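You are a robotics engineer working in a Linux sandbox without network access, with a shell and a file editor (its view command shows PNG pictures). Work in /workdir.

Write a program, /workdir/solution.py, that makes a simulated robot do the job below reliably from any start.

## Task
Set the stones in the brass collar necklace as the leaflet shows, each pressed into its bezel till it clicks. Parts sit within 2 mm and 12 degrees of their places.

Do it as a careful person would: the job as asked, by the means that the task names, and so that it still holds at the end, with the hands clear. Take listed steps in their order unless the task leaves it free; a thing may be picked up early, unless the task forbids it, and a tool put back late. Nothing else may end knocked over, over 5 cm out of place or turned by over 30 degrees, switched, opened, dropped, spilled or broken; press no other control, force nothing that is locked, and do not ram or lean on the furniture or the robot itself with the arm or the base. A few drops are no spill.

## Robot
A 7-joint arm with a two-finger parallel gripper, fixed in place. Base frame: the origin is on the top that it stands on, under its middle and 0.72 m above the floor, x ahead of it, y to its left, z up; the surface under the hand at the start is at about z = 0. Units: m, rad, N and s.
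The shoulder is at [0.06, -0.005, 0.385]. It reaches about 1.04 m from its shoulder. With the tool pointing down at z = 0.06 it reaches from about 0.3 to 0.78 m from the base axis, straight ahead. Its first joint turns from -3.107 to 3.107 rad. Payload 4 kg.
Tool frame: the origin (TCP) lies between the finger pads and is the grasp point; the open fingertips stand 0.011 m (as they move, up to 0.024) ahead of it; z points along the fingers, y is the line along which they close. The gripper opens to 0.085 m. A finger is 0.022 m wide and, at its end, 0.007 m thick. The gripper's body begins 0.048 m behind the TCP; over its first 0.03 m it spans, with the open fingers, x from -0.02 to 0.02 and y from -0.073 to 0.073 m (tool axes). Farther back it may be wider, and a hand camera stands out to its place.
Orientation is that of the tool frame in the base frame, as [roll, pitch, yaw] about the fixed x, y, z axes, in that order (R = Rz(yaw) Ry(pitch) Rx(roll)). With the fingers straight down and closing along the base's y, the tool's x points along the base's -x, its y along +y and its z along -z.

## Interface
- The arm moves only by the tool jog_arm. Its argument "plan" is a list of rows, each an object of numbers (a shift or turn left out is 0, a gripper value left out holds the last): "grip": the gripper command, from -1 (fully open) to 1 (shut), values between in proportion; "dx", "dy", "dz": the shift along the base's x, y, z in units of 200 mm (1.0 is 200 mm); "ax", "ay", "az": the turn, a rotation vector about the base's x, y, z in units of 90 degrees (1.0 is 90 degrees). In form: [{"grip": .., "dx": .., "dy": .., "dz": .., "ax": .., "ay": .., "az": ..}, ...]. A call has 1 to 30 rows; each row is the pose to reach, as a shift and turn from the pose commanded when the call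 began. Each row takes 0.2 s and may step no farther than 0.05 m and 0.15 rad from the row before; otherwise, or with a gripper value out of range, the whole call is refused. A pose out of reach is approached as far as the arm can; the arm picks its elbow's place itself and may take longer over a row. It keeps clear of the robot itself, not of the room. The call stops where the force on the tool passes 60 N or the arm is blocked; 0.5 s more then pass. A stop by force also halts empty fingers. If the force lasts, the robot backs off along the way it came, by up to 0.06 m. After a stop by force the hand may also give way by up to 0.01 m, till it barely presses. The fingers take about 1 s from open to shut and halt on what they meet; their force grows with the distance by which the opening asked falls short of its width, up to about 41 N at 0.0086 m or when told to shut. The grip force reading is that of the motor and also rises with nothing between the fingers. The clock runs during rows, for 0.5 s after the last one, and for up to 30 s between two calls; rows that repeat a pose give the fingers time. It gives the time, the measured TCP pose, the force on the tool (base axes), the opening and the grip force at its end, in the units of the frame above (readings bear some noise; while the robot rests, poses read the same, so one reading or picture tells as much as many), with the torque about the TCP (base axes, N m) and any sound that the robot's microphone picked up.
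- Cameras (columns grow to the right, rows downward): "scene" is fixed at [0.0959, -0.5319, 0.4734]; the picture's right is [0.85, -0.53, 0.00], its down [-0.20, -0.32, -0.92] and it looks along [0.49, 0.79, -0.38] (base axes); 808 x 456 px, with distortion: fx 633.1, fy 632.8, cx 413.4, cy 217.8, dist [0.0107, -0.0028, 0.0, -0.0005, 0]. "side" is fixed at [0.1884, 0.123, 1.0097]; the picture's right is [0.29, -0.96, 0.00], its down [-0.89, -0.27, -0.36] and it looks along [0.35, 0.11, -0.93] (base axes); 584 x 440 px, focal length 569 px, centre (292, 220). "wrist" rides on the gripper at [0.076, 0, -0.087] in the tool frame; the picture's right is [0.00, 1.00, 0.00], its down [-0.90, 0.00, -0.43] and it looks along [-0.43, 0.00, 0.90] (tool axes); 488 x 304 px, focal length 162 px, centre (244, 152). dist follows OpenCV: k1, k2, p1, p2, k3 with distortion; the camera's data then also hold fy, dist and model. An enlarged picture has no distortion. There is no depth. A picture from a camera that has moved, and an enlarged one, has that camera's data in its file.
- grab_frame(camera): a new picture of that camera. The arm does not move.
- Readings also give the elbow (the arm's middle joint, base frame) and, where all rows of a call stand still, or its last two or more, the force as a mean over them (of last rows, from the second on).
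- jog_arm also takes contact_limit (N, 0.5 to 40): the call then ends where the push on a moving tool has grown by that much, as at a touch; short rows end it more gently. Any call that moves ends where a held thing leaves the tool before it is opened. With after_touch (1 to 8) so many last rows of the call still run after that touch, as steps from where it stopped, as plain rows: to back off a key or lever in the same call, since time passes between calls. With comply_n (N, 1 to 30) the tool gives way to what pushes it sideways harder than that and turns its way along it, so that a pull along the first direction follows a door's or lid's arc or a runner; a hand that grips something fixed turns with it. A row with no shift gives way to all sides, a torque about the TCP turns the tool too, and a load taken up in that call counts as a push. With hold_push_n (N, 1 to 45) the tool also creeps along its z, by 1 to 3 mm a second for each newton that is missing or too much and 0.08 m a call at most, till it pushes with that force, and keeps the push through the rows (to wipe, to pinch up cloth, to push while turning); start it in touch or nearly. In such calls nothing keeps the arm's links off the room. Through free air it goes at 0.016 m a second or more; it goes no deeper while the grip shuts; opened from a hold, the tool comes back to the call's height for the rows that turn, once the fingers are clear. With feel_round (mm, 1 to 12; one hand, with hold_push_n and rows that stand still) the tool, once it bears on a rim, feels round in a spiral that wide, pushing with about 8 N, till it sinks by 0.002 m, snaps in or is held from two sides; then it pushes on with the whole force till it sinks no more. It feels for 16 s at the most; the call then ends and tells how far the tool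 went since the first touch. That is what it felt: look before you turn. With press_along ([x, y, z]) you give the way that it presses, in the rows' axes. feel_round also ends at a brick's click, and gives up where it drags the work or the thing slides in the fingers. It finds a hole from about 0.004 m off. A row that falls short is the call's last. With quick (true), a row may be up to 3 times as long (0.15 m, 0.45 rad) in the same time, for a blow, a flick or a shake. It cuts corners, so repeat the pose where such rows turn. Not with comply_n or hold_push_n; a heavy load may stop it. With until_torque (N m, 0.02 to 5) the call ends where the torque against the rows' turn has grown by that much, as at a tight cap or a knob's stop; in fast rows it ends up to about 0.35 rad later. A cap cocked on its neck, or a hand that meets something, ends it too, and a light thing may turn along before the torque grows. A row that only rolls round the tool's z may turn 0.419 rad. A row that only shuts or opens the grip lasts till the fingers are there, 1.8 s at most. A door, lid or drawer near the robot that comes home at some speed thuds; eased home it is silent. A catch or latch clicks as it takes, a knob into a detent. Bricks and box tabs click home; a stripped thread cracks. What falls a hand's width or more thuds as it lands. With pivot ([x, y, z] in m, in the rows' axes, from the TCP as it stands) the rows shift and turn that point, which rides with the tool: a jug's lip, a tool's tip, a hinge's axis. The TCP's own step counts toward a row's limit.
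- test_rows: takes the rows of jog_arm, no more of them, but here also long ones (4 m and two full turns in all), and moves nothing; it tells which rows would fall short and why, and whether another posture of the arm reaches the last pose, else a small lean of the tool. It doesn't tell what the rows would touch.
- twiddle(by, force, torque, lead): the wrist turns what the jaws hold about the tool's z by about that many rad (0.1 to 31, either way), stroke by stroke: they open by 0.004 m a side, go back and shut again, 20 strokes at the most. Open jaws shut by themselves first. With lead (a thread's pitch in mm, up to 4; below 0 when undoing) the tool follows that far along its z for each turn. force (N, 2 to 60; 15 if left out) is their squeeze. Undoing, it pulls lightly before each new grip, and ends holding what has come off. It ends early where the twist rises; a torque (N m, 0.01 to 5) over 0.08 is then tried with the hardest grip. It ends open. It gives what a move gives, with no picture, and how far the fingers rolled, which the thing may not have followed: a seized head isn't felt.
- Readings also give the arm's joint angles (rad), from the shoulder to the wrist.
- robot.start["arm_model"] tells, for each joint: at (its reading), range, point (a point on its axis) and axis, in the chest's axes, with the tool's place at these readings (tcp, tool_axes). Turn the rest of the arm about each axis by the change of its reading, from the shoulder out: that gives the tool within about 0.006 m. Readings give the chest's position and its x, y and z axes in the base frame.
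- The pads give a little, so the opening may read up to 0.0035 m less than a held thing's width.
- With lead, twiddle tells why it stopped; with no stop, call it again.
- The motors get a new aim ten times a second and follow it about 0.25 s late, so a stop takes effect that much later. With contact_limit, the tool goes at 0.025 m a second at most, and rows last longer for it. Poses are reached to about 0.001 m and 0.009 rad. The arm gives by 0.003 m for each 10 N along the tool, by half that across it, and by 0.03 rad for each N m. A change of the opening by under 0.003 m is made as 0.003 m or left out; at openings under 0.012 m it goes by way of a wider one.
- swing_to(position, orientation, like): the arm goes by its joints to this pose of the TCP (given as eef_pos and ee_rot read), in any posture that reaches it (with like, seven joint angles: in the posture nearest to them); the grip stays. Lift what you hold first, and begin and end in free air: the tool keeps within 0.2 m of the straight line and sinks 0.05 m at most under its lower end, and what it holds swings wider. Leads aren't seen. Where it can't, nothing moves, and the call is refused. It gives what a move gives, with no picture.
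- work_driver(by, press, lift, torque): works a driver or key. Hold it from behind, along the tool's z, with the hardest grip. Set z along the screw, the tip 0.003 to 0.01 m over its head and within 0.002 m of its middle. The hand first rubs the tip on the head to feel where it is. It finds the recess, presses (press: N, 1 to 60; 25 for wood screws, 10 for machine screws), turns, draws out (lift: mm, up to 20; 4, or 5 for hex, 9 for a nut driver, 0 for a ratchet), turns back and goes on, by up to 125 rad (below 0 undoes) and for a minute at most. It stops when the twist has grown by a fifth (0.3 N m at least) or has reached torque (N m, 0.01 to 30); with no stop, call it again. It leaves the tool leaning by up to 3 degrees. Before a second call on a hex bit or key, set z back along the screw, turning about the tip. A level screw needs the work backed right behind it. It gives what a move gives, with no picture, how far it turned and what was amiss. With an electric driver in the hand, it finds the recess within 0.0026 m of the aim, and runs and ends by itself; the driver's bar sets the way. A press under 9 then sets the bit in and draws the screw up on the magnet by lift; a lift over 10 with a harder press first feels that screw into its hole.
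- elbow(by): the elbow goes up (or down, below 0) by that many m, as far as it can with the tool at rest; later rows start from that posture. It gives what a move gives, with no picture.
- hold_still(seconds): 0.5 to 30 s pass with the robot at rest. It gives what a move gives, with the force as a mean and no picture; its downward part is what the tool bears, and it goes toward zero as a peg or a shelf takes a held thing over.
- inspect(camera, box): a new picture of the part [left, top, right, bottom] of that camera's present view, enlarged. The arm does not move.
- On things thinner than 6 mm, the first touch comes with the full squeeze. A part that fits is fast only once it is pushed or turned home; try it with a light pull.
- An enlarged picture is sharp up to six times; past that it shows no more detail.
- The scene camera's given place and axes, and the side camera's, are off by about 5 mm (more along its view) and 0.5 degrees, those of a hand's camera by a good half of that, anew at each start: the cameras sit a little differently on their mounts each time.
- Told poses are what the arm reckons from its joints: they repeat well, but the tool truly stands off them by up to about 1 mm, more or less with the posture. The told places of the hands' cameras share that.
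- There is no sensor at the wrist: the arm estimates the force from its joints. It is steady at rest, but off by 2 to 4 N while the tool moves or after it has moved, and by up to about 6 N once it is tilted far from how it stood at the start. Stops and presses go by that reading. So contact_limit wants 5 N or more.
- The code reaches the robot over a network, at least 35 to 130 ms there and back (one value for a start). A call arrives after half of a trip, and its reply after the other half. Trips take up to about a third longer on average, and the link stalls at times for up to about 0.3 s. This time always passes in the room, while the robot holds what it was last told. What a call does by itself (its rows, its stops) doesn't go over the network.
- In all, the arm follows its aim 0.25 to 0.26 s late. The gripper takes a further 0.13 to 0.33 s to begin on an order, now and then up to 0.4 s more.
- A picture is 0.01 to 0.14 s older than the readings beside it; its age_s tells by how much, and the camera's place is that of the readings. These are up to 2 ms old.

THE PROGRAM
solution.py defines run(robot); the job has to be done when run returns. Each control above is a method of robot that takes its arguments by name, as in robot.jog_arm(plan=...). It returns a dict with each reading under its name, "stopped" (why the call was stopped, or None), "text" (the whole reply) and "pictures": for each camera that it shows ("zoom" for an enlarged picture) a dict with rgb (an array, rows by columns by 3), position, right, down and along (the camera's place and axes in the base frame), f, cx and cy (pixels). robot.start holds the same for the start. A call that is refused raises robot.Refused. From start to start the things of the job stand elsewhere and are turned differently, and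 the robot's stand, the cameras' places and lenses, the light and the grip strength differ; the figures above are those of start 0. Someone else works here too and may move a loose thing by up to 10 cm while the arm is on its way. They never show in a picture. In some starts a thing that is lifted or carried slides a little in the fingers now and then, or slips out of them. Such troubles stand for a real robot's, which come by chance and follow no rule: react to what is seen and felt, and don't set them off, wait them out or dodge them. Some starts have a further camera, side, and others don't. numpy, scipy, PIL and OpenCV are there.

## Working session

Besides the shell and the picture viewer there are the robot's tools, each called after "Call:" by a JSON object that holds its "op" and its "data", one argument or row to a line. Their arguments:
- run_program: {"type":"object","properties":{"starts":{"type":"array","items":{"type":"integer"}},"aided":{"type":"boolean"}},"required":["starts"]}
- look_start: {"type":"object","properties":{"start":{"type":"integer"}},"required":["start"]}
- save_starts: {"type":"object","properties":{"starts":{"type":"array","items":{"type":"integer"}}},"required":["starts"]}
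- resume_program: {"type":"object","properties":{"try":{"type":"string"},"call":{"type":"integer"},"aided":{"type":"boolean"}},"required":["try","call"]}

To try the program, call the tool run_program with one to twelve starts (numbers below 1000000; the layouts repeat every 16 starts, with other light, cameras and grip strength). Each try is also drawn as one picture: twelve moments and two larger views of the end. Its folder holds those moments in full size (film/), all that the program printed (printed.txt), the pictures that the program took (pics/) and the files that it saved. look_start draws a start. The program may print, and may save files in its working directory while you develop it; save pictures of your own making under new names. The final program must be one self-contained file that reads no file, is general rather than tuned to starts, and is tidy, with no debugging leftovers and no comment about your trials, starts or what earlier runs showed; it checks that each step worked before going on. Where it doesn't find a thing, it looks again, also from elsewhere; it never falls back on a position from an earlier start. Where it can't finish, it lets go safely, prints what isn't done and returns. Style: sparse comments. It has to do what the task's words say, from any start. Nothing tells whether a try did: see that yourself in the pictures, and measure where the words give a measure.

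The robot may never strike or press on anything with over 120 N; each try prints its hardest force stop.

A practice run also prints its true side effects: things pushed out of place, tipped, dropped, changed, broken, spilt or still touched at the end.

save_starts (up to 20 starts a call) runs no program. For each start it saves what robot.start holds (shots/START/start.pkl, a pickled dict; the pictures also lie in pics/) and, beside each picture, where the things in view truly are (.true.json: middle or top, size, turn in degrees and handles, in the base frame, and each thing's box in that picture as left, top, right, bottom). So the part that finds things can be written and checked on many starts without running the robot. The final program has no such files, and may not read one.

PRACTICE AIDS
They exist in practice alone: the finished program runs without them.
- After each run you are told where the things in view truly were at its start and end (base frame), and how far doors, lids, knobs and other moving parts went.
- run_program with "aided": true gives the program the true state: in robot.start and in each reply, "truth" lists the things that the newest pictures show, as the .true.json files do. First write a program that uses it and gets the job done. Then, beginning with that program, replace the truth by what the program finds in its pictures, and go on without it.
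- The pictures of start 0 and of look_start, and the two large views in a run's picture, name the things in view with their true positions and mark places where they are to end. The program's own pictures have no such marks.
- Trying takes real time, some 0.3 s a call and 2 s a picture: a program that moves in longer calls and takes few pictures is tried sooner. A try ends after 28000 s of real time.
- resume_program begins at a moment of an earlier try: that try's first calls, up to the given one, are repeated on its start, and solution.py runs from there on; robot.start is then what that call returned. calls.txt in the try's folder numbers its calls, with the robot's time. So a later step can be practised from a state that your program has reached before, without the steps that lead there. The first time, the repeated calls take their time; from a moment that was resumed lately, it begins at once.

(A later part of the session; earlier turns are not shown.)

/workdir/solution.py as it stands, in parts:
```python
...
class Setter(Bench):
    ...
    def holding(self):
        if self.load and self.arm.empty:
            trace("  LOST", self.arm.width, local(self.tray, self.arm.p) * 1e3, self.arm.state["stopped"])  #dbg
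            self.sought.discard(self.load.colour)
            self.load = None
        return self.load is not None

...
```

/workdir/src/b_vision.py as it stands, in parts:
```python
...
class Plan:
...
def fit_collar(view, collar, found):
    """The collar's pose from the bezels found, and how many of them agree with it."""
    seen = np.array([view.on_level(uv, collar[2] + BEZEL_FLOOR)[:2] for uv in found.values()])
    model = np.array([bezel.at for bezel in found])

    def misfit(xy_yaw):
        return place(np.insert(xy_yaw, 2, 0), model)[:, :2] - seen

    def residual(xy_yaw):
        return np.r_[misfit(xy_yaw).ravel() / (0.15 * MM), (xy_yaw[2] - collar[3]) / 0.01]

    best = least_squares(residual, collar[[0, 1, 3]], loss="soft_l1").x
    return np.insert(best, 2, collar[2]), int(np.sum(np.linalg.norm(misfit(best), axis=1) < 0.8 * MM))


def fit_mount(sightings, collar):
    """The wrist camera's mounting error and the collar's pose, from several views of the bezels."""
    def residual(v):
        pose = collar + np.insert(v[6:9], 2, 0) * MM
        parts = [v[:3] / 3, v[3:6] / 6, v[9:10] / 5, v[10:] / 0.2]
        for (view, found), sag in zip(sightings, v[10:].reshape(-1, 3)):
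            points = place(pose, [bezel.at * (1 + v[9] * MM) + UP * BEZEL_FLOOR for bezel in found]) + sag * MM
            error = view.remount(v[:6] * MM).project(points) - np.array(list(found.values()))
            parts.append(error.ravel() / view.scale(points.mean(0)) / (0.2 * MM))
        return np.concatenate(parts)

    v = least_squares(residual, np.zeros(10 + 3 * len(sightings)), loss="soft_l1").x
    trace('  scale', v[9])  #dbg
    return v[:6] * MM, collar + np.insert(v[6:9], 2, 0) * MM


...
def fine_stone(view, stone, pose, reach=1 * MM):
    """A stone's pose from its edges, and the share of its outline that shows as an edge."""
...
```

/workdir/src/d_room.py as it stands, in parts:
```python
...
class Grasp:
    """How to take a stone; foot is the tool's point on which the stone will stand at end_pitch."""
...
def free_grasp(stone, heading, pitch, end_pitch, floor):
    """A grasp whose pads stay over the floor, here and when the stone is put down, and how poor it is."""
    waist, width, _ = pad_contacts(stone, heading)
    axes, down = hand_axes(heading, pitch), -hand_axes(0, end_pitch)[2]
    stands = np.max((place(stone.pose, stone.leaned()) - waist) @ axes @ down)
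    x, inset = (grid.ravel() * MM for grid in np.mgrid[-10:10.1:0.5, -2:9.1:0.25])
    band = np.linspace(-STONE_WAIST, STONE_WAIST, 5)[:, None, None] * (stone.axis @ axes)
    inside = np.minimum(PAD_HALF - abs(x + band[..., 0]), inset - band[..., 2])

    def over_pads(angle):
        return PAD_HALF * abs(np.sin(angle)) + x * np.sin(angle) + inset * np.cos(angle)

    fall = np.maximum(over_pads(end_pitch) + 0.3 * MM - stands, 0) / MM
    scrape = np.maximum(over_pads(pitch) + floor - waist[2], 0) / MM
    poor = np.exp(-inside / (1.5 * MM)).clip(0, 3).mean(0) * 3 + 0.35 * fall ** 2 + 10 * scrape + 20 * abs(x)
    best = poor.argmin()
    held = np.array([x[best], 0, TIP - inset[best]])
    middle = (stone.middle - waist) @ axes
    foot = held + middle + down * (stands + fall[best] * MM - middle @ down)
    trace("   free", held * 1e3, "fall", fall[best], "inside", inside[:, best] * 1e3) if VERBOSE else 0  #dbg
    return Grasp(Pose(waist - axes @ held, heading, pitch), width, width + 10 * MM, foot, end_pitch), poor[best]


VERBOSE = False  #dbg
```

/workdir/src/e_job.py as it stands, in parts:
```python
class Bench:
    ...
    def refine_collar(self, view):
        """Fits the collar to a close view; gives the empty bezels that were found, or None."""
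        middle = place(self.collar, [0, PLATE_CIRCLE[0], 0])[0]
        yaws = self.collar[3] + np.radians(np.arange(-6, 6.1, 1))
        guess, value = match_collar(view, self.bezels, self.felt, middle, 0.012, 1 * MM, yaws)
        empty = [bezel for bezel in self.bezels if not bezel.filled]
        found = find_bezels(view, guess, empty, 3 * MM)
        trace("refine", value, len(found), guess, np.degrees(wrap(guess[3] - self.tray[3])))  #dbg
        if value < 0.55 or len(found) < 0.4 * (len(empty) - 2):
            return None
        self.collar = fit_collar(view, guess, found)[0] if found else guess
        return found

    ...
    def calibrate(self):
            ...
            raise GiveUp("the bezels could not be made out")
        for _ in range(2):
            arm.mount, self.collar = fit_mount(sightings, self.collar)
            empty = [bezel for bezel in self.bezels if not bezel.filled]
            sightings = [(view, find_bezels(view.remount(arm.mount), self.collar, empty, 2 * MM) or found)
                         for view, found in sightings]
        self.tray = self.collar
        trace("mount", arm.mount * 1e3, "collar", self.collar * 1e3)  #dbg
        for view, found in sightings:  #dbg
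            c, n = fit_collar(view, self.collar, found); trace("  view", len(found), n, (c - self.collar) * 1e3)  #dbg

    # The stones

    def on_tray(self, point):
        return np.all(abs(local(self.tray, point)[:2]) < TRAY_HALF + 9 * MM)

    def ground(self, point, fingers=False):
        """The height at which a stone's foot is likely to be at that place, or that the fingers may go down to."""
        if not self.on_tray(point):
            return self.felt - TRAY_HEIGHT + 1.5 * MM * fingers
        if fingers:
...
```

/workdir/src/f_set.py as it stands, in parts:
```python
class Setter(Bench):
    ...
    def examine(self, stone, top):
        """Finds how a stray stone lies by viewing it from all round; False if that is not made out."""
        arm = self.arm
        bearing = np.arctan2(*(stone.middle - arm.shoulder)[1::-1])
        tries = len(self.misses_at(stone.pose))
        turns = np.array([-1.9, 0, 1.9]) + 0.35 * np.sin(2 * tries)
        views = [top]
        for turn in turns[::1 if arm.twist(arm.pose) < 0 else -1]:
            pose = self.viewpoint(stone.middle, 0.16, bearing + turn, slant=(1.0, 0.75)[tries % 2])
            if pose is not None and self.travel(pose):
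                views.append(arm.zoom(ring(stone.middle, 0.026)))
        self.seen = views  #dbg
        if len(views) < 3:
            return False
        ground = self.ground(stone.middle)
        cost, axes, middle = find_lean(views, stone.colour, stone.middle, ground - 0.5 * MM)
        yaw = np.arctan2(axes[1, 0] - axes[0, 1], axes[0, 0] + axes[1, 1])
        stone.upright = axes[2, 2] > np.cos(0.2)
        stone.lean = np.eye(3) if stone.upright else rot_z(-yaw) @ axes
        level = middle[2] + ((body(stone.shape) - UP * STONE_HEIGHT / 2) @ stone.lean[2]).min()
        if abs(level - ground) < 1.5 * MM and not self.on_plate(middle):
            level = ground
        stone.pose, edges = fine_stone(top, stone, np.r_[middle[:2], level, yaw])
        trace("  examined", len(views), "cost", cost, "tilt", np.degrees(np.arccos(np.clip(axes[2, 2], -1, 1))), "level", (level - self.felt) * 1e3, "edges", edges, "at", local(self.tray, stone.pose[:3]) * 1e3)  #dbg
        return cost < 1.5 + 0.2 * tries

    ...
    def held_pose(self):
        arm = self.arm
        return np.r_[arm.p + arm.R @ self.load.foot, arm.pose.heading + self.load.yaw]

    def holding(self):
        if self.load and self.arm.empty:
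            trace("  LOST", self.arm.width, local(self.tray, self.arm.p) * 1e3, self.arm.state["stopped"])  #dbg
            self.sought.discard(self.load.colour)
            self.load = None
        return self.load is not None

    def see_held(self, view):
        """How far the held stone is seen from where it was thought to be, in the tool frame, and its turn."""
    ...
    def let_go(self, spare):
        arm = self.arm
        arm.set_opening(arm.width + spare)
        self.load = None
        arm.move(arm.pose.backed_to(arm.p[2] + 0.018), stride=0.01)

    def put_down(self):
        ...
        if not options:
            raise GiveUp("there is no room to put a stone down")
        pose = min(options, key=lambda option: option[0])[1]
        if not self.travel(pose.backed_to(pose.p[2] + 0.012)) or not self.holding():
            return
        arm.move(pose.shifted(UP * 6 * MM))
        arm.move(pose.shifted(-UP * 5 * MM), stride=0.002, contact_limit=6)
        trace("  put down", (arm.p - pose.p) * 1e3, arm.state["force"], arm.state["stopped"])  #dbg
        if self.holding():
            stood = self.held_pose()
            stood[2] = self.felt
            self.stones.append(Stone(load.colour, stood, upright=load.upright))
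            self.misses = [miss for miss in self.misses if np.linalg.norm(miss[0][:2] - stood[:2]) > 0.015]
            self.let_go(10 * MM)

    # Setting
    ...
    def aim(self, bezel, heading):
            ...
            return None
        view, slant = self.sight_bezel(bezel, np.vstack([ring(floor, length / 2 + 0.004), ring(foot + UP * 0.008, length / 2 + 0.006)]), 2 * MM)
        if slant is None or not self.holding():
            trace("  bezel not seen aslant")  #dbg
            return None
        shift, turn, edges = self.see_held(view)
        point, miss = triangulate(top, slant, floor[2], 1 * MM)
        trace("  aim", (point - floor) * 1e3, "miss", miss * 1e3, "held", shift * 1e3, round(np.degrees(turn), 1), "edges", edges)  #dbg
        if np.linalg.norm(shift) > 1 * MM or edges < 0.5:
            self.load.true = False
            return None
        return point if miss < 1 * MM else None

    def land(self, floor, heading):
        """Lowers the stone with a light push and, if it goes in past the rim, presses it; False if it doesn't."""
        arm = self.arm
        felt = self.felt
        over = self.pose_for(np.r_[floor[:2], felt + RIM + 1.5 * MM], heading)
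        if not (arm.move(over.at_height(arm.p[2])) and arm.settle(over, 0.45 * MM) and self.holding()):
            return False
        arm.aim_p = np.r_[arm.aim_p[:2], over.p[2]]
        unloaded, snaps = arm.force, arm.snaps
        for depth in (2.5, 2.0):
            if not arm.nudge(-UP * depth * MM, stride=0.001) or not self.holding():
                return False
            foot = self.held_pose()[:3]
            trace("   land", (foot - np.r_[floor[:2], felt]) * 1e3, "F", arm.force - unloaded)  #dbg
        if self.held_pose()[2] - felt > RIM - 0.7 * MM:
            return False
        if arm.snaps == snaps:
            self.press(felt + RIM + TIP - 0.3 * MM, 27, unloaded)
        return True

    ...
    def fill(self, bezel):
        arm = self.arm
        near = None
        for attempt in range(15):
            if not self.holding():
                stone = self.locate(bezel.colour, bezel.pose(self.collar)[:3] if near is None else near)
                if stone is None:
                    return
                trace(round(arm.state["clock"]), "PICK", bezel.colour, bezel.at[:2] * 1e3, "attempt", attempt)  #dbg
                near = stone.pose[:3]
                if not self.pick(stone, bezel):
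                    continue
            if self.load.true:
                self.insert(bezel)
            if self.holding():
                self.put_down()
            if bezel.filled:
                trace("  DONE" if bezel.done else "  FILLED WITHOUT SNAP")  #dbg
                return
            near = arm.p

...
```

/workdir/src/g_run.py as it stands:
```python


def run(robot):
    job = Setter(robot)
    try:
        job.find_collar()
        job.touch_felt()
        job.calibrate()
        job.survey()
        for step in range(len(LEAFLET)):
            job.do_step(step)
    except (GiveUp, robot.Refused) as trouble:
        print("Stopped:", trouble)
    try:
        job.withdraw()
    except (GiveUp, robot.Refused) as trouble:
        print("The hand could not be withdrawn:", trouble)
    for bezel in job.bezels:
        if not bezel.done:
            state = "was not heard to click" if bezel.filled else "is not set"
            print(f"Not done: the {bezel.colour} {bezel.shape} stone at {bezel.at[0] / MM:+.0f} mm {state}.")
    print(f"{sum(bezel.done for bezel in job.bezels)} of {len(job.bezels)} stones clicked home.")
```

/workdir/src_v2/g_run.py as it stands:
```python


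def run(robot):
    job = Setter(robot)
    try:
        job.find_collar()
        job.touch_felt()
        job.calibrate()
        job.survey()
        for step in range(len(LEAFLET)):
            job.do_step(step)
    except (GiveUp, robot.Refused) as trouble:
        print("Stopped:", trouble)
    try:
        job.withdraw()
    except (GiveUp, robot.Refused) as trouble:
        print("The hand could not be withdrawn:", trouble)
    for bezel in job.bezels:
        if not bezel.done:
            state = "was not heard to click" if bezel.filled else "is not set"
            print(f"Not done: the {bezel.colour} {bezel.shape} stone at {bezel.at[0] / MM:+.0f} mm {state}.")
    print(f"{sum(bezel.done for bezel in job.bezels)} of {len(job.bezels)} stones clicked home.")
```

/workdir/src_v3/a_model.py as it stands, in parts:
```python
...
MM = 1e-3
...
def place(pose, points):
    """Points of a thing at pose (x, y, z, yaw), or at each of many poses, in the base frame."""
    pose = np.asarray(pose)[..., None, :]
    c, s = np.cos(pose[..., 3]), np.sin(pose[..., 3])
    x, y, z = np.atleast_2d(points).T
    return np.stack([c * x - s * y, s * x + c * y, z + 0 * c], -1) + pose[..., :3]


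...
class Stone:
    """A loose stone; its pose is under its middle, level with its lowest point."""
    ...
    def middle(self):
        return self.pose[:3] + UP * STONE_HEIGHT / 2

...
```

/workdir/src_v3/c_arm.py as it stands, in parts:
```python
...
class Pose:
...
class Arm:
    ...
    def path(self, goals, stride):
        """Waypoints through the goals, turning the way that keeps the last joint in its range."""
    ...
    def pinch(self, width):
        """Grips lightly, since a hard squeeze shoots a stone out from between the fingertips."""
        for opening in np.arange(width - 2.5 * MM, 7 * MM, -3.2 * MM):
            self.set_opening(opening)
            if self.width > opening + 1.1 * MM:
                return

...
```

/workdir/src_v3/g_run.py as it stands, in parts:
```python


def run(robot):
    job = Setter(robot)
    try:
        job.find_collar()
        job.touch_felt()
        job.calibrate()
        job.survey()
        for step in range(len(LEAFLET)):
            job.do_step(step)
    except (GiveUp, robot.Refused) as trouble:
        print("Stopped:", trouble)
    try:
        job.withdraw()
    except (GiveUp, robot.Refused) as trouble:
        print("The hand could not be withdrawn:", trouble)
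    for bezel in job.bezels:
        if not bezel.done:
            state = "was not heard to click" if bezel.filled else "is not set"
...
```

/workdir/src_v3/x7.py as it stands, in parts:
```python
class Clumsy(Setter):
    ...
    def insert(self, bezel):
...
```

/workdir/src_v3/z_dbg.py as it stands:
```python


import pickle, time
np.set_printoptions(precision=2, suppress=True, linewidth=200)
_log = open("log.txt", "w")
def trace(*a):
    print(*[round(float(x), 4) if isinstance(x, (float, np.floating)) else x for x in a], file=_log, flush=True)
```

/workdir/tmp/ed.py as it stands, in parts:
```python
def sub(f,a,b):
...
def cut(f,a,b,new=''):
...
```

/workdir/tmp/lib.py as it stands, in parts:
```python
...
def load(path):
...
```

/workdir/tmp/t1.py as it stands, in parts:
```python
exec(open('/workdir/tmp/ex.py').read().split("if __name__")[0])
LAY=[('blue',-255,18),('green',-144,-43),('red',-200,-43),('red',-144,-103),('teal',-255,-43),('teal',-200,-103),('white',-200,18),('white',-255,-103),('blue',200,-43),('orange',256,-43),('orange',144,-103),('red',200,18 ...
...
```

```bash
cd /workdir && cat > tmp/turns.py <<'E'
import re,glob,sys,numpy as np,collections
S=collections.defaultdict(list)
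for f in sorted(glob.glob('runs/03[0-9]_start*/log.txt')):
    col=None
    for l in open(f):
        if ' PICK ' in l: col=l.split()[2]
        m=re.match(r'\s+(aim|held) .*\]\s+(-?[\d.]+) edges ([\d.]+)',l)
        if m:
            S[(m.group(1),col)].append(float(m.group(2)))
            if abs(float(m.group(2)))>3.5: print(f,col,l.strip()[:140])
for k,v in sorted(S.items()):
    v=np.array(v); print(k,len(v),np.round([v.mean(),v.std(),np.abs(v).max()],1))
E
python3 tmp/turns.py; cat tmp/ed.py
```

```text
runs/030_start32/log.txt orange aim [-0.32 -0.31  0.13] miss 0.4423 held [-0.52 -0.38  0.  ] 5.0 edges 0.9286
runs/030_start32/log.txt green held [-0.6  0.1 -0. ] -4.7 edges 0.875
runs/030_start32/log.txt green aim [-0.16 -0.17 -0.21] miss 0.2282 held [ 0.09 -0.01 -0.  ] -4.8 edges 0.9286
runs/030_start35/log.txt orange held [-0.45  0.25 -0.  ] -5.3 edges 0.9821
runs/030_start35/log.txt orange aim [ 0.01 -0.14 -0.2 ] miss 0.1435 held [-0.39  0.15 -0.  ] -5.5 edges 0.9464
runs/030_start35/log.txt green held [-0.45  0.26  0.  ] -5.3 edges 0.875
runs/030_start35/log.txt green aim [ 0.01 -0.21 -0.23] miss 0.213 held [0.04 0.15 0.  ] -5.2 edges 0.9464
runs/030_start35/log.txt orange held [-0.48  0.4  -0.  ] -6.0 edges 0.9643
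runs/030_start36/log.txt green held [-0.8   0.14 -0.  ] -4.9 edges 0.8929
runs/030_start36/log.txt green aim [0.01 0.02 0.09] miss 0.0263 held [ 0.05  0.05 -0.  ] -4.5 edges 0.9107
runs/030_start39/log.txt orange aim [-0.14 -0.12  0.19] miss 0.1823 held [-1.   -0.41  0.  ] 6.6 edges 0.8393
runs/030_start39/log.txt orange held [-0.57  0.4   0.  ] -5.1 edges 0.9821
runs/030_start41/log.txt green held [-0.52  0.17 -0.  ] -3.6 edges 0.9107
runs/030_start41/log.txt orange held [-0.75  0.09  0.  ] -4.8 edges 0.9643
runs/030_start41/log.txt orange aim [-0.09 -0.1  -0.05] miss 0.1309 held [-0.32 -0.6  -0.  ] 5.8 edges 0.9643
runs/030_start42/log.txt green held [-0.73 -0.47 -0.  ] 3.9 edges 0.8393
runs/030_start42/log.txt green aim [ 0.07  0.   -0.73] miss 0.0701 held [-0.15 -0.32 -0.  ] 5.2 edges 0.9286
runs/030_start43/log.txt orange held [-0.41 -0.3  -0.  ] 5.4 edges 0.9464
runs/030_start43/log.txt orange aim [-0.12 -0.13 -0.18] miss 0.174 held [-0.17 -0.09 -0.  ] 4.4 edges 0.8571
runs/030_start43/log.txt green held [-0.32 -0.26  0.  ] 4.4 edges 0.8393
runs/031_start35/log.txt orange held [-0.4   0.33  0.  ] -5.1 edges 0.9643
runs/031_start35/log.txt green aim [ 0.03 -0.1  -0.84] miss 0.1308 held [ 0.35 -0.43 -0.  ] 4.5 edges 0.9286
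runs/031_start35/log.txt orange held [-0.52 -0.42  0.  ] 6.0 edges 0.9464
runs/031_start38/log.txt green aim [-0.01 -0.05 -0.95] miss 0.0603 held [-0.19 -0.37 -0.  ] 4.7 edges 0.9286
runs/031_start38/log.txt orange held [-0.18 -0.44  0.  ] 4.4 edges 0.9643
runs/031_start44/log.txt orange held [-0.76  0.3  -0.  ] -5.4 edges 0.9821
runs/031_start45/log.txt green aim [-0.2  -0.25 -0.79] miss 0.3269 held [0.09 0.38 0.  ] -4.3 edges 0.875
runs/031_start45/log.txt orange held [-0.84  0.25 -0.  ] -5.6 edges 0.9643
runs/031_start46/log.txt orange held [-0.52 -0.31 -0.  ] 4.4 edges 0.9643
runs/031_start46/log.txt green held [-0.28  0.34 -0.  ] -5.5 edges 0.9107
runs/031_start46/log.txt orange held [-0.22  0.31  0.  ] -5.4 edges 0.9643
runs/031_start46/log.txt orange aim [-0.03 -0.04 -0.17] miss 0.0521 held [-0.15  0.14 -0.  ] -5.8 edges 0.9107
runs/031_start47/log.txt orange aim [ 0.04 -0.01 -0.65] miss 0.0371 held [-0.99 -0.37 -0.  ] 4.5 edges 0.9107
runs/031_start47/log.txt orange aim [ 0.07  0.05 -0.37] miss 0.0823 held [-0.75 -0.37 -0.  ] 5.5 edges 0.875
runs/031_start47/log.txt green held [-0.5   0.13 -0.  ] -3.8 edges 0.9107
runs/031_start47/log.txt green aim [-0.19 -0.21 -0.24] miss 0.2903 held [-0.04  0.08 -0.  ] -5.2 edges 0.9464
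runs/031_start47/log.txt orange held [-0.22 -0.47 -0.  ] 5.5 edges 0.9821
runs/031_start54/log.txt orange held [-0.37 -0.55 -0.  ] 6.0 edges 0.9643
runs/031_start54/log.txt orange held [-0.39 -0.49  0.  ] 5.0 edges 0.9821
runs/031_start56/log.txt teal aim [-0.04  0.11 -0.5 ] miss 0.12 held [-0.29 -0.05 -0.  ] -3.9 edges 1.0
runs/031_start67/log.txt orange held [-0.48  0.31 -0.  ] -4.4 edges 0.9821
runs/031_start67/log.txt orange aim [ 0.01 -0.29 -0.23] miss 0.2801 held [-0.48 -0.41 -0.  ] 4.0 edges 0.8571
runs/031_start67/log.txt green held [-0.23 -0.34 -0.  ] 4.3 edges 0.8929
runs/031_start67/log.txt orange held [-0.33 -0.31  0.  ] 5.1 edges 0.9821
runs/031_start67/log.txt orange aim [-0.01  0.16  0.17] miss 0.1568 held [-0.32  0.43  0.  ] -4.7 edges 0.875
runs/032_start40/log.txt orange held [-0.69  0.27  0.  ] -5.8 edges 0.9286
runs/032_start48/log.txt orange aim [-0.25 -0.29 -0.32] miss 0.3755 held [-0.61 -0.31 -0.  ] 4.5 edges 0.9643
runs/032_start48/log.txt green held [-0.08  0.28  0.  ] -3.6 edges 0.9107
runs/032_start48/log.txt green aim [ 0.04  0.03 -0.12] miss 0.0491 held [ 0.18 -0.43 -0.  ] 4.6 edges 0.9464
runs/032_start49/log.txt orange held [-0.01  0.29  0.  ] -4.6 edges 0.9643
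runs/032_start49/log.txt orange aim [-0.02 -0.05 -0.36] miss 0.0588 held [-0.01 -0.39 -0.  ] 4.1 edges 0.8571
runs/032_start49/log.txt green held [-0.85  0.21 -0.  ] -4.0 edges 0.9286
runs/032_start49/log.txt orange held [-0.49 -0.39  0.  ] 6.1 edges 0.9643
runs/032_start49/log.txt orange aim [-0.   -0.09 -1.15] miss 0.0969 held [-0.23  0.58  0.  ] -6.2 edges 0.8929
runs/032_start50/log.txt green held [-0.72  0.26  0.  ] -4.5 edges 0.9286
runs/032_start52/log.txt orange aim [-0.08 -0.04  0.46] miss 0.0909 held [-0.43  0.31  0.  ] -6.1 edges 0.9643
runs/032_start53/log.txt orange held [-0.52  0.16 -0.  ] -3.8 edges 0.9643
runs/032_start53/log.txt green held [-0.91  0.14 -0.  ] -4.6 edges 0.8929
runs/032_start53/log.txt green aim [0.18 0.19 0.1 ] miss 0.2578 held [-0.13  0.03 -0.  ] -4.2 edges 0.9464
runs/032_start55/log.txt green held [-0.61  0.1  -0.  ] -3.6 edges 0.9107
runs/032_start55/log.txt green aim [-0.2  -0.13  0.54] miss 0.2153 held [-0.16 -0.45  0.  ] 4.5 edges 0.9464
runs/032_start55/log.txt orange aim [ 0.06  0.04 -0.12] miss 0.0649 held [-0.46  0.22 -0.  ] -4.3 edges 0.9107
runs/032_start57/log.txt green aim [-0.13 -0.16 -0.41] miss 0.2055 held [ 0.12  0.29 -0.  ] -4.0 edges 0.9464
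runs/032_start57/log.txt orange held [-0.14  0.12 -0.  ] -4.6 edges 0.9464
runs/032_start57/log.txt orange held [-0.35 -0.57 -0.  ] 5.7 edges 0.9643
runs/032_start58/log.txt orange held [-0.69 -0.32  0.  ] 4.2 edges 0.9821
runs/032_start58/log.txt green held [-0.7   0.11 -0.  ] -3.6 edges 0.9107
runs/032_start83/log.txt teal aim [-0.01 -0.13 -0.55] miss 0.1242 held [-0.03 -0.1   0.  ] -10.5 edges 0.9821
runs/032_start83/log.txt orange held [-0.48 -0.    0.  ] -4.4 edges 0.9821
runs/032_start83/log.txt orange held [-0.79  0.09 -0.  ] -5.2 edges 0.9643
runs/032_start88/log.txt orange held [-0.44 -0.22  0.  ] 5.7 edges 0.9643
runs/032_start88/log.txt orange aim [ 0.01 -0.2  -0.11] miss 0.2039 held [-0.09 -0.08  0.  ] 4.8 edges 0.9107
runs/032_start88/log.txt green held [-0.27  0.44 -0.  ] -4.3 edges 0.9286
('aim', 'blue') 80 [-0.1  0.4  1.2]
('aim', 'green') 34 [-0.8  3.   5.2]
('aim', 'orange') 72 [0.3 2.7 6.6]
('aim', 'red') 151 [0. 0. 0.]
('aim', 'teal') 105 [ 0.2  1.7 10.5]
('aim', 'white') 109 [0. 0. 0.]
('held', 'blue') 74 [-0.   0.4  1.4]
('held', 'green') 34 [-1.   3.2  5.5]
('held', 'orange') 74 [-0.4  3.2  6.1]
('held', 'red') 148 [0. 0. 0.]
('held', 'teal') 106 [-0.3  1.   3.3]
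('held', 'white') 109 [0. 0. 0.]
def sub(f,a,b):
    s=open(f).read(); assert a in s,(f,a); open(f,'w').write(s.replace(a,b,1))
def cut(f,a,b,new=''):
    s=open(f).read(); i=s.index(a); j=s.index(b,i) if b else len(s); open(f,'w').write(s[:i]+new+s[j:])
M='/workdir/src/a_model.py'; V='/workdir/src/b_vision.py'; A='/workdir/src/c_arm.py'; D='/workdir/src/d_room.py'; J='/workdir/src/e_job.py'; F='/workdir/src/f_set.py'; G='/workdir/src/g_run.py'; Z='/workdir/src/z_dbg.py'
```

```bash
cd /workdir && grep -v "joints\|elbow\|route\|leans" runs/031_start45/log.txt | awk '/PICK teal/{f=1} /PICK blue/{f=0} /PICK orange/{f=0} f' | cut -c1-170; ls runs/031_start45; tail -30 runs/031_start45/printed.txt
```

```text
337 PICK teal [-65.7 -38.1] attempt 0
  top [-200.09 -102.66    3.8 ] 179.9 edges 1.0 True
  slant [0.12 0.12 0.46] z 4.2594 miss 0.1665 yaw 0.7639 edges 1.0 con 0.9009
  grasp twist 103 pitch 0.0 0.0 opening 0.028 direct True foot [ 0.   0.  28.2]
  closed 17.8 of 17.9615 foot [ 0.38 -0.   28.17] F 32.4
  held [-0.69 -0.19 -0.  ] -0.3 edges 1.0
  collar shift [-0.28  0.37 -0.  ]
  aim [-0.08 -0.07 -0.12] miss 0.1007 held [-0.43 -0.07 -0.  ] -0.3 edges 1.0
   settle 2 [-0.11 -0.02 -0.13] [-0.53 -0.01 -0.06]
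   land [0.32 0.23 2.63] F [ 0.8 -0.1 -0.2]
   land [0.64 0.45 2.43] F [-0.1 -0.8  3.8]
   press 30.5 [-0.9, -1.1, 5.6] 7 [-1.15 -0.55 -3.23]
   press 30.4 [-2.0, -0.7, 8.9] 7 [-1.38 -0.62 -5.13]
   press 30.4 [-2.0, -1.0, 12.0] 7 [-1.68 -0.62 -7.13]
   press 30.4 [-3.4, -1.6, 15.7] 7 [-1.58 -0.77 -9.13]
   press 29.2 [-4.3, -2.2, 17.6] 8 [-1.99 -0.61 -9.93]
  DONE
442 PICK teal [  0.  -59.5] attempt 0
  top [-255.24  -42.6     3.8 ] 179.8 edges 1.0 True
  slant [-0.09 -0.11  1.22] z 5.0204 miss 0.1406 yaw -0.2445 edges 1.0 con 0.951
  grasp twist -77 pitch 0.15 0.15 opening 0.028 direct False foot [-8.03  0.   25.45]
  closed 17.8 of 17.9615 foot [-8.97  0.   24.65] F 18.0
  put down [ 0.71 -0.56 -0.61] [0.0, -2.4, 1.1] stopped in row 6: the force on the tool changed by as much as was asked; the commanded pose now lies on the row's line, as
465 PICK teal [  0.  -59.5] attempt 1
  top [-0.22 35.98  0.  ] -179.1 edges 1.0 True
  slant [-0.09 -0.09 -0.44] z -0.4379 miss 0.1277 yaw -1.0848 edges 1.0 con 0.9595
  grasp twist -56 pitch 0.0 0.0 opening 0.028 direct True foot [ 0.   0.  28.2]
  closed 17.8 of 17.9615 foot [ 0.37  0.   27.92] F 32.2
  held [-0.   -0.14 -0.  ] -1.0 edges 0.9821
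  collar shift [ 0.26 -0.18 -0.  ]
  aim [ 0.04  0.04 -0.1 ] miss 0.0547 held [-0.2   0.02  0.  ] 0.2 edges 0.9643
   settle 0 [ 0.1  -0.27 -0.08] [0. 0. 0.]
   land [-0.15  0.29  3.28] F [-0.1  0.5 -0.2]
   land [-0.01  0.04  2.98] F [-1.4 -0.2  4.3]
   press 30.9 [-2.6, -0.7, 8.7] 9 [-0.31  0.   -3.88]
   press 30.9 [-2.6, -1.1, 12.2] 9 [-0.7  -0.1  -5.88]
   press 30.8 [-3.7, -1.7, 16.2] 9 [-1.09 -0.27 -7.78]
   press 30.8 [-3.7, -0.6, 19.8] 9 [-1.65 -0.42 -9.78]
   press 30.7 [-4.9, -1.1, 23.7] 9 [ -2.3   -0.51 -11.68]
   press 30.6 [-4.2, -1.3, 25.1] 9 [ -2.9   -0.78 -13.58]
   press 29.9 [-4.5, -2.1, 28.6] 9 [ -3.63  -0.97 -14.88]
  top press from [-0.06  0.21  0.6 ]
   press 37.7 [0.1, 0.8, 4.6] 9 [ 0.08 -0.07 -2.5 ]
   press 37.6 [-1.3, 0.2, 8.9] 9 [-0.1   0.05 -4.4 ]
   press 37.6 [-1.3, -0.1, 12.5] 9 [-0.3   0.08 -6.4 ]
   press 37.5 [-2.4, -0.6, 16.6] 9 [-0.59  0.06 -8.3 ]
   press 37.5 [-3.5, -1.2, 20.7] 9 [ -1.05  -0.03 -10.3 ]
   press 37.5 [-3.2, -1.4, 24.2] 9 [ -1.48  -0.21 -12.3 ]
   press 36.9 [-3.7, -0.8, 27.5] 9 [ -2.16   0.08 -13.7 ]
   press 36.1 [-4.6, -0.8, 30.5] 10 [ -2.01  -0.74 -14.9 ]
  DONE
556 PICK teal [ 65.7 -38.1] attempt 0
  top [ 254.75 -102.7     3.8 ] -180.0 edges 1.0 True
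      > out of reach, approached as far as the arm can: row 1
  slant [-0.15 -0.15 -1.4 ] z 2.4045 miss 0.2399 yaw -0.0764 edges 1.0 con 0.8817
  grasp twist -38 pitch -0.3 -0.3 opening 0.028 direct False foot [ 9.51 -0.   25.47]
  closed 17.8 of 17.9615 foot [10.   -0.   25.71] F 16.8
  put down [-0.36 -0.12 -1.11] [-1.3, -0.5, 1.0] stopped in row 6: the force on the tool changed by as much as was asked; the commanded pose now lies on the row's line, a
587 PICK teal [ 65.7 -38.1] attempt 1
  top [ 0.26 36.15  0.  ] -179.6 edges 1.0 True
  slant [0.05 0.05 0.5 ] z 0.497 miss 0.0689 yaw -0.3056 edges 1.0 con 0.962
  grasp twist -56 pitch 0.0 0.0 opening 0.028 direct True foot [ 0.   0.  28.2]
  closed 17.8 of 17.9615 foot [-0.11 -0.   28.35] F 32.0
  held [ 0.2  -0.08  0.  ] -0.6 edges 1.0
  collar shift [ 0.87 -0.53 -0.  ]
  aim [ 0.02  0.   -0.32] miss 0.0208 held [-0.22 -0.02 -0.  ] -1.9 edges 1.0
   settle 2 [ 0.37  0.24 -0.05] [0.46 0.03 0.08]
   land [ 0.84 -0.21  3.15] F [-0.5 -0.6  0.4]
   land [ 0.78 -0.15  2.95] F [-2.  -1.   5.3]
   press 31.2 [-1.6, -1.4, 9.0] 11 [-0.37  0.03 -3.75]
   press 31.1 [-2.7, -1.8, 13.7] 11 [-0.61 -0.28 -5.65]
   press 31.0 [-3.1, -0.6, 15.7] 11 [-1.02 -0.55 -7.55]
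   press 30.3 [-3.6, -0.9, 17.5] 12 [-1.18 -0.54 -8.85]
  DONE
  check red True 0.9479
  check white True 1.1921
  check red True 0.9874
  check white True 1.0373
  check red True 0.9904
  check white True 1.3345
  check red True 0.9422
  check teal True 0.9064
  check blue True 0.8971
  check teal True 0.9735
  check blue True 0.9543
  check teal True 0.9181
calls.txt
film
film.png
log.txt
pics
printed.txt
solution.py
15 of 15 stones clicked home.
```

```bash
cd /workdir && cp -r src src_v4 && cat > tmp/e1.py <<'E'
import sys; sys.path.insert(0,'/workdir/tmp')
from ed import *
sub(F,'''    def holding(self):
        if self.load and self.arm.empty:
''','''    def holding(self):
        if self.load and self.arm.empty and self.arm.width > 12 * MM:
            # A stone that has shifted in a light grip may still be there.
            trace("  REPINCH", self.arm.width)  #dbg
            self.load.upright = False
            self.arm.pinch(self.arm.width)
        if self.load and self.arm.empty:
''')
sub(F,'''        if np.linalg.norm(shift) > 1 * MM or edges < 0.5:
''','''        if np.linalg.norm(shift) > 1 * MM or abs(turn) > 0.14 or edges < 0.5:
''')
sub(F,'''        if self.holding():
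            stood = self.held_pose()
            stood[2] = self.felt
            self.stones.append(Stone(load.colour, stood, upright=load.upright))
            self.misses = [miss for miss in self.misses if np.linalg.norm(miss[0][:2] - stood[:2]) > 0.015]
            self.let_go(10 * MM)
''','''        stood = self.held_pose()
        stood[2] = self.felt
        self.stones.append(Stone(load.colour, stood, upright=load.upright and not arm.empty))
        self.misses = [miss for miss in self.misses if np.linalg.norm(miss[0][:2] - stood[:2]) > 0.015]
        self.let_go(10 * MM)
''')
# leftovers
sub(F,'''            foot = self.held_pose()[:3]
            trace("   land", (foot - np.r_''','''            trace("   land", (self.held_pose()[:3] - np.r_''')
sub(F,'for attempt in range(15):','for _ in range(15):')
sub(F,'"attempt", attempt)','"attempt", _)')
sub(F,'''        self.seen = views  #dbg
''','')
sub(F,'stone.pose, edges = fine_stone(top, stone, np.r_[middle[:2], level, yaw])','stone.pose = fine_stone(top, stone, np.r_[middle[:2], level, yaw])[0]')
sub(F,'"edges", edges, "at"','"at"')
cut(D,'    trace("   free"','    return Grasp(Pose(waist')
sub(D,'''

VERBOSE = False  #dbg
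''','')
sub(V,'''    """The collar's pose from the bezels found, and how many of them agree with it."""''','''    """The collar's pose from the bezels found."""''')
cut(V,'    def misfit(xy_yaw):','def fit_mount','''    def residual(xy_yaw):
        misfit = place(np.insert(xy_yaw, 2, 0), model)[:, :2] - seen
        return np.r_[misfit.ravel() / (0.15 * MM), (xy_yaw[2] - collar[3]) / 0.01]

    return np.insert(least_squares(residual, collar[[0, 1, 3]], loss="soft_l1").x, 2, collar[2])


''')
sub(J,'fit_collar(view, guess, found)[0] if found','fit_collar(view, guess, found) if found')
cut(J,'        for view, found in sightings:  #dbg','\n    # The stones')
E
python3 tmp/e1.py && tail -c 300 src/d_room.py | cat -A | tail -5; cat src/x7.py; head -40 runs/032_start52/calls.txt | cut -c1-200; grep -c . runs/032_start52/calls.txt; grep -n "left the tool\|thud" runs/032_start52/calls.txt | cut -c1-220
```

```text
poor.argmin()$
    held = np.array([x[best], 0, TIP - inset[best]])$
    middle = (stone.middle - waist) @ axes$
    foot = held + middle + down * (stands + fall[best] * MM - middle @ down)$
    return Grasp(Pose(waist - axes @ held, heading, pitch), width, width + 10 * MM, foot, end_pitch), poor[best]$


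class Clumsy(Setter):
    rng = None
    dropped = set()
    data = []
    chance = 1.0

    def truth(self, colour, p):
        T = self.arm.robot.grab_frame(camera="wrist").get("truth")
        T = T["things"] if isinstance(T, dict) else T
        T = [t for t in T or [] if t["name"].startswith(colour)]
        return min(T, key=lambda t: np.linalg.norm(np.array(t["centre"])[:2] - p[:2]), default=None)

    def examine(self, stone, top):
        middle, ground = stone.middle, self.ground(stone.middle)
        ok = super().examine(stone, top)
        t = self.truth(stone.colour, middle)
        if t:
            trace("  TRUE tilt", t["tilt"], "z", np.array(t["foot_top_z"]) * 1e3 - self.felt * 1e3, "off", (stone.pose[:2] - t["centre"][:2]) * 1e3, "plate", self.on_plate(middle))
            self.data.append((stone.colour, [v.picture for v in self.seen], self.arm.mount, middle, ground, t, self.felt, self.on_plate(middle)))
            pickle.dump(self.data, open("leans.pkl", "wb"))
        return ok

    def insert(self, bezel):
        arm, rng = self.arm, self.rng
        if bezel not in self.dropped and rng.random() < self.chance:
            self.dropped.add(bezel)
            goal = bezel.pose(self.collar)[:3]
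            for _ in range(50):
                k = min(1, rng.uniform(0.1, 1.3))
                p = arm.p + k * (goal - arm.p) + np.r_[rng.normal(0, 0.003, 2), 0]
                pose = Pose(np.r_[p[:2], self.cruise - (0.008 if k == 1 else 0)], arm.pose.heading + rng.uniform(-0.5, 0.5), rng.uniform(-0.6, 0.6))
                if self.allowed(pose, margin=0.015) and arm.bend(pose) > 0.15 and self.travel(pose):
                    way = (goal - arm.p) * [1, 1, 0]
                    way = way / (np.linalg.norm(way) + 1e-9) * rng.uniform(0, 0.06) * (k < 0.9)
                    if not self.allowed(pose.shifted(way)): way *= 0
                    arm.set_opening(0.03, now=False)
                    arm.send([(arm.aim_p + way * f, arm.aim_R) for f in (0.0, 0.25, 0.5, 0.75, 1)])
                    arm.set_opening(0.0)
                    trace("  INJECTED DROP at", local(self.tray, pose.p) * 1e3, pose.pitch)
                    self.holding()
                    return
        super().insert(bezel)


def run(robot):
    job = Clumsy(robot)
    job.rng = np.random.default_rng(int(abs(robot.start["eef_pos"][0]) * 1e5))
    try:
        job.find_collar(); job.touch_felt(); job.calibrate(); job.survey()
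        for step in range(len(LEAFLET)):
            try:
                job.do_step(step)
            except GiveUp as trouble:
                print("Stopped:", trouble)
                job.bezels = [b for b in job.bezels if b.filled or b.step > step]
    except GiveUp as trouble:
        print("Stopped:", trouble)
    job.withdraw()
    print(sum(bezel.done for bezel in job.bezels), "done")
1 1.4 s jog_arm
2 1.5 s grab_frame
3 1.5 s grab_frame
4 1.6 s grab_frame
5 5.8 s jog_arm
6 6.8 s hold_still
7 6.9 s grab_frame
8 8.2 s hold_still
9 8.2 s inspect
10 10.0 s jog_arm
11 12.7 s jog_arm
12 15.5 s jog_arm
13 17.0 s jog_arm
14 17.9 s jog_arm
15 18.9 s jog_arm
16 20.6 s jog_arm
17 21.7 s hold_still
18 21.7 s inspect
19 23.4 s jog_arm
20 24.5 s hold_still
21 24.6 s inspect
22 27.4 s jog_arm
23 28.4 s hold_still
24 28.5 s inspect
25 31.3 s jog_arm
26 32.4 s hold_still
27 32.4 s inspect
28 34.3 s jog_arm
29 35.3 s hold_still
30 35.4 s inspect
31 38.0 s jog_arm
32 39.0 s hold_still
33 39.1 s inspect
34 41.0 s jog_arm
35 42.0 s hold_still
36 42.1 s inspect
37 44.0 s elbow
38 46.5 s jog_arm
39 47.6 s hold_still
40 47.7 s inspect
891
```

```bash
cd /workdir && cat > tmp/e2.py <<'E'
import sys; sys.path.insert(0,'/workdir/tmp')
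from ed import *
X='/workdir/src/x7.py'
cut(X,'            self.data.append(','        return ok')
sub(F,'''            self.sought.discard(self.load.colour)
''','''            print(f"The {self.load.colour} stone is not in the fingers any more; looking for it.")
            self.sought.discard(self.load.colour)
''')
E
python3 tmp/e2.py
cat > final.sh <<'E'
#!/bin/bash
cd /workdir; cat src/[a-f]_*.py src/g_run.py | grep -v '#dbg' > solution.py; python3 -m py_compile solution.py && wc -l solution.py && grep -n "trace(\|dbg\|VERBOSE" solution.py
E
chmod +x final.sh; grep -n '#dbg' src/[a-f]_*.py | grep -v '^\S*\s*trace(' | cut -c1-170; ./final.sh; cp solution.py tmp/final_candidate.py; ./build.sh src/x7.py; python3 -m py_compile solution.py
```

```text
src/c_arm.py:131:        for line in reply["text"].splitlines():  #dbg
src/c_arm.py:132:            if ("heard" in line and "snap" not in line) or (line.split(":")[0] not in self.robot.start and not line.startswith(("joints allow", "heard", 
src/e_job.py:49:                if len(route) > 4 or route[1].p[2] > max(self.cruise, arm.p[2]) + 1e-3 or allowance[2]: trace("  route", len(route), route[1].p[2], allowa
src/e_job.py:52:                if not arrived: trace("  TRAVEL FAILED", str(arm.state["stopped"])[:60], arm.p, goal.p, goal.pitch, arm.state["joint angles"])  #dbg
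src/f_set.py:197:        if not grasp: trace("  no grasp")  #dbg
src/f_set.py:435:            if bezel.filled: trace("  check", bezel.colour, bezel.filled, alike, len(find_bezels(view, self.collar, [bezel], 2 * MM)))  #dbg
1768 solution.py
```

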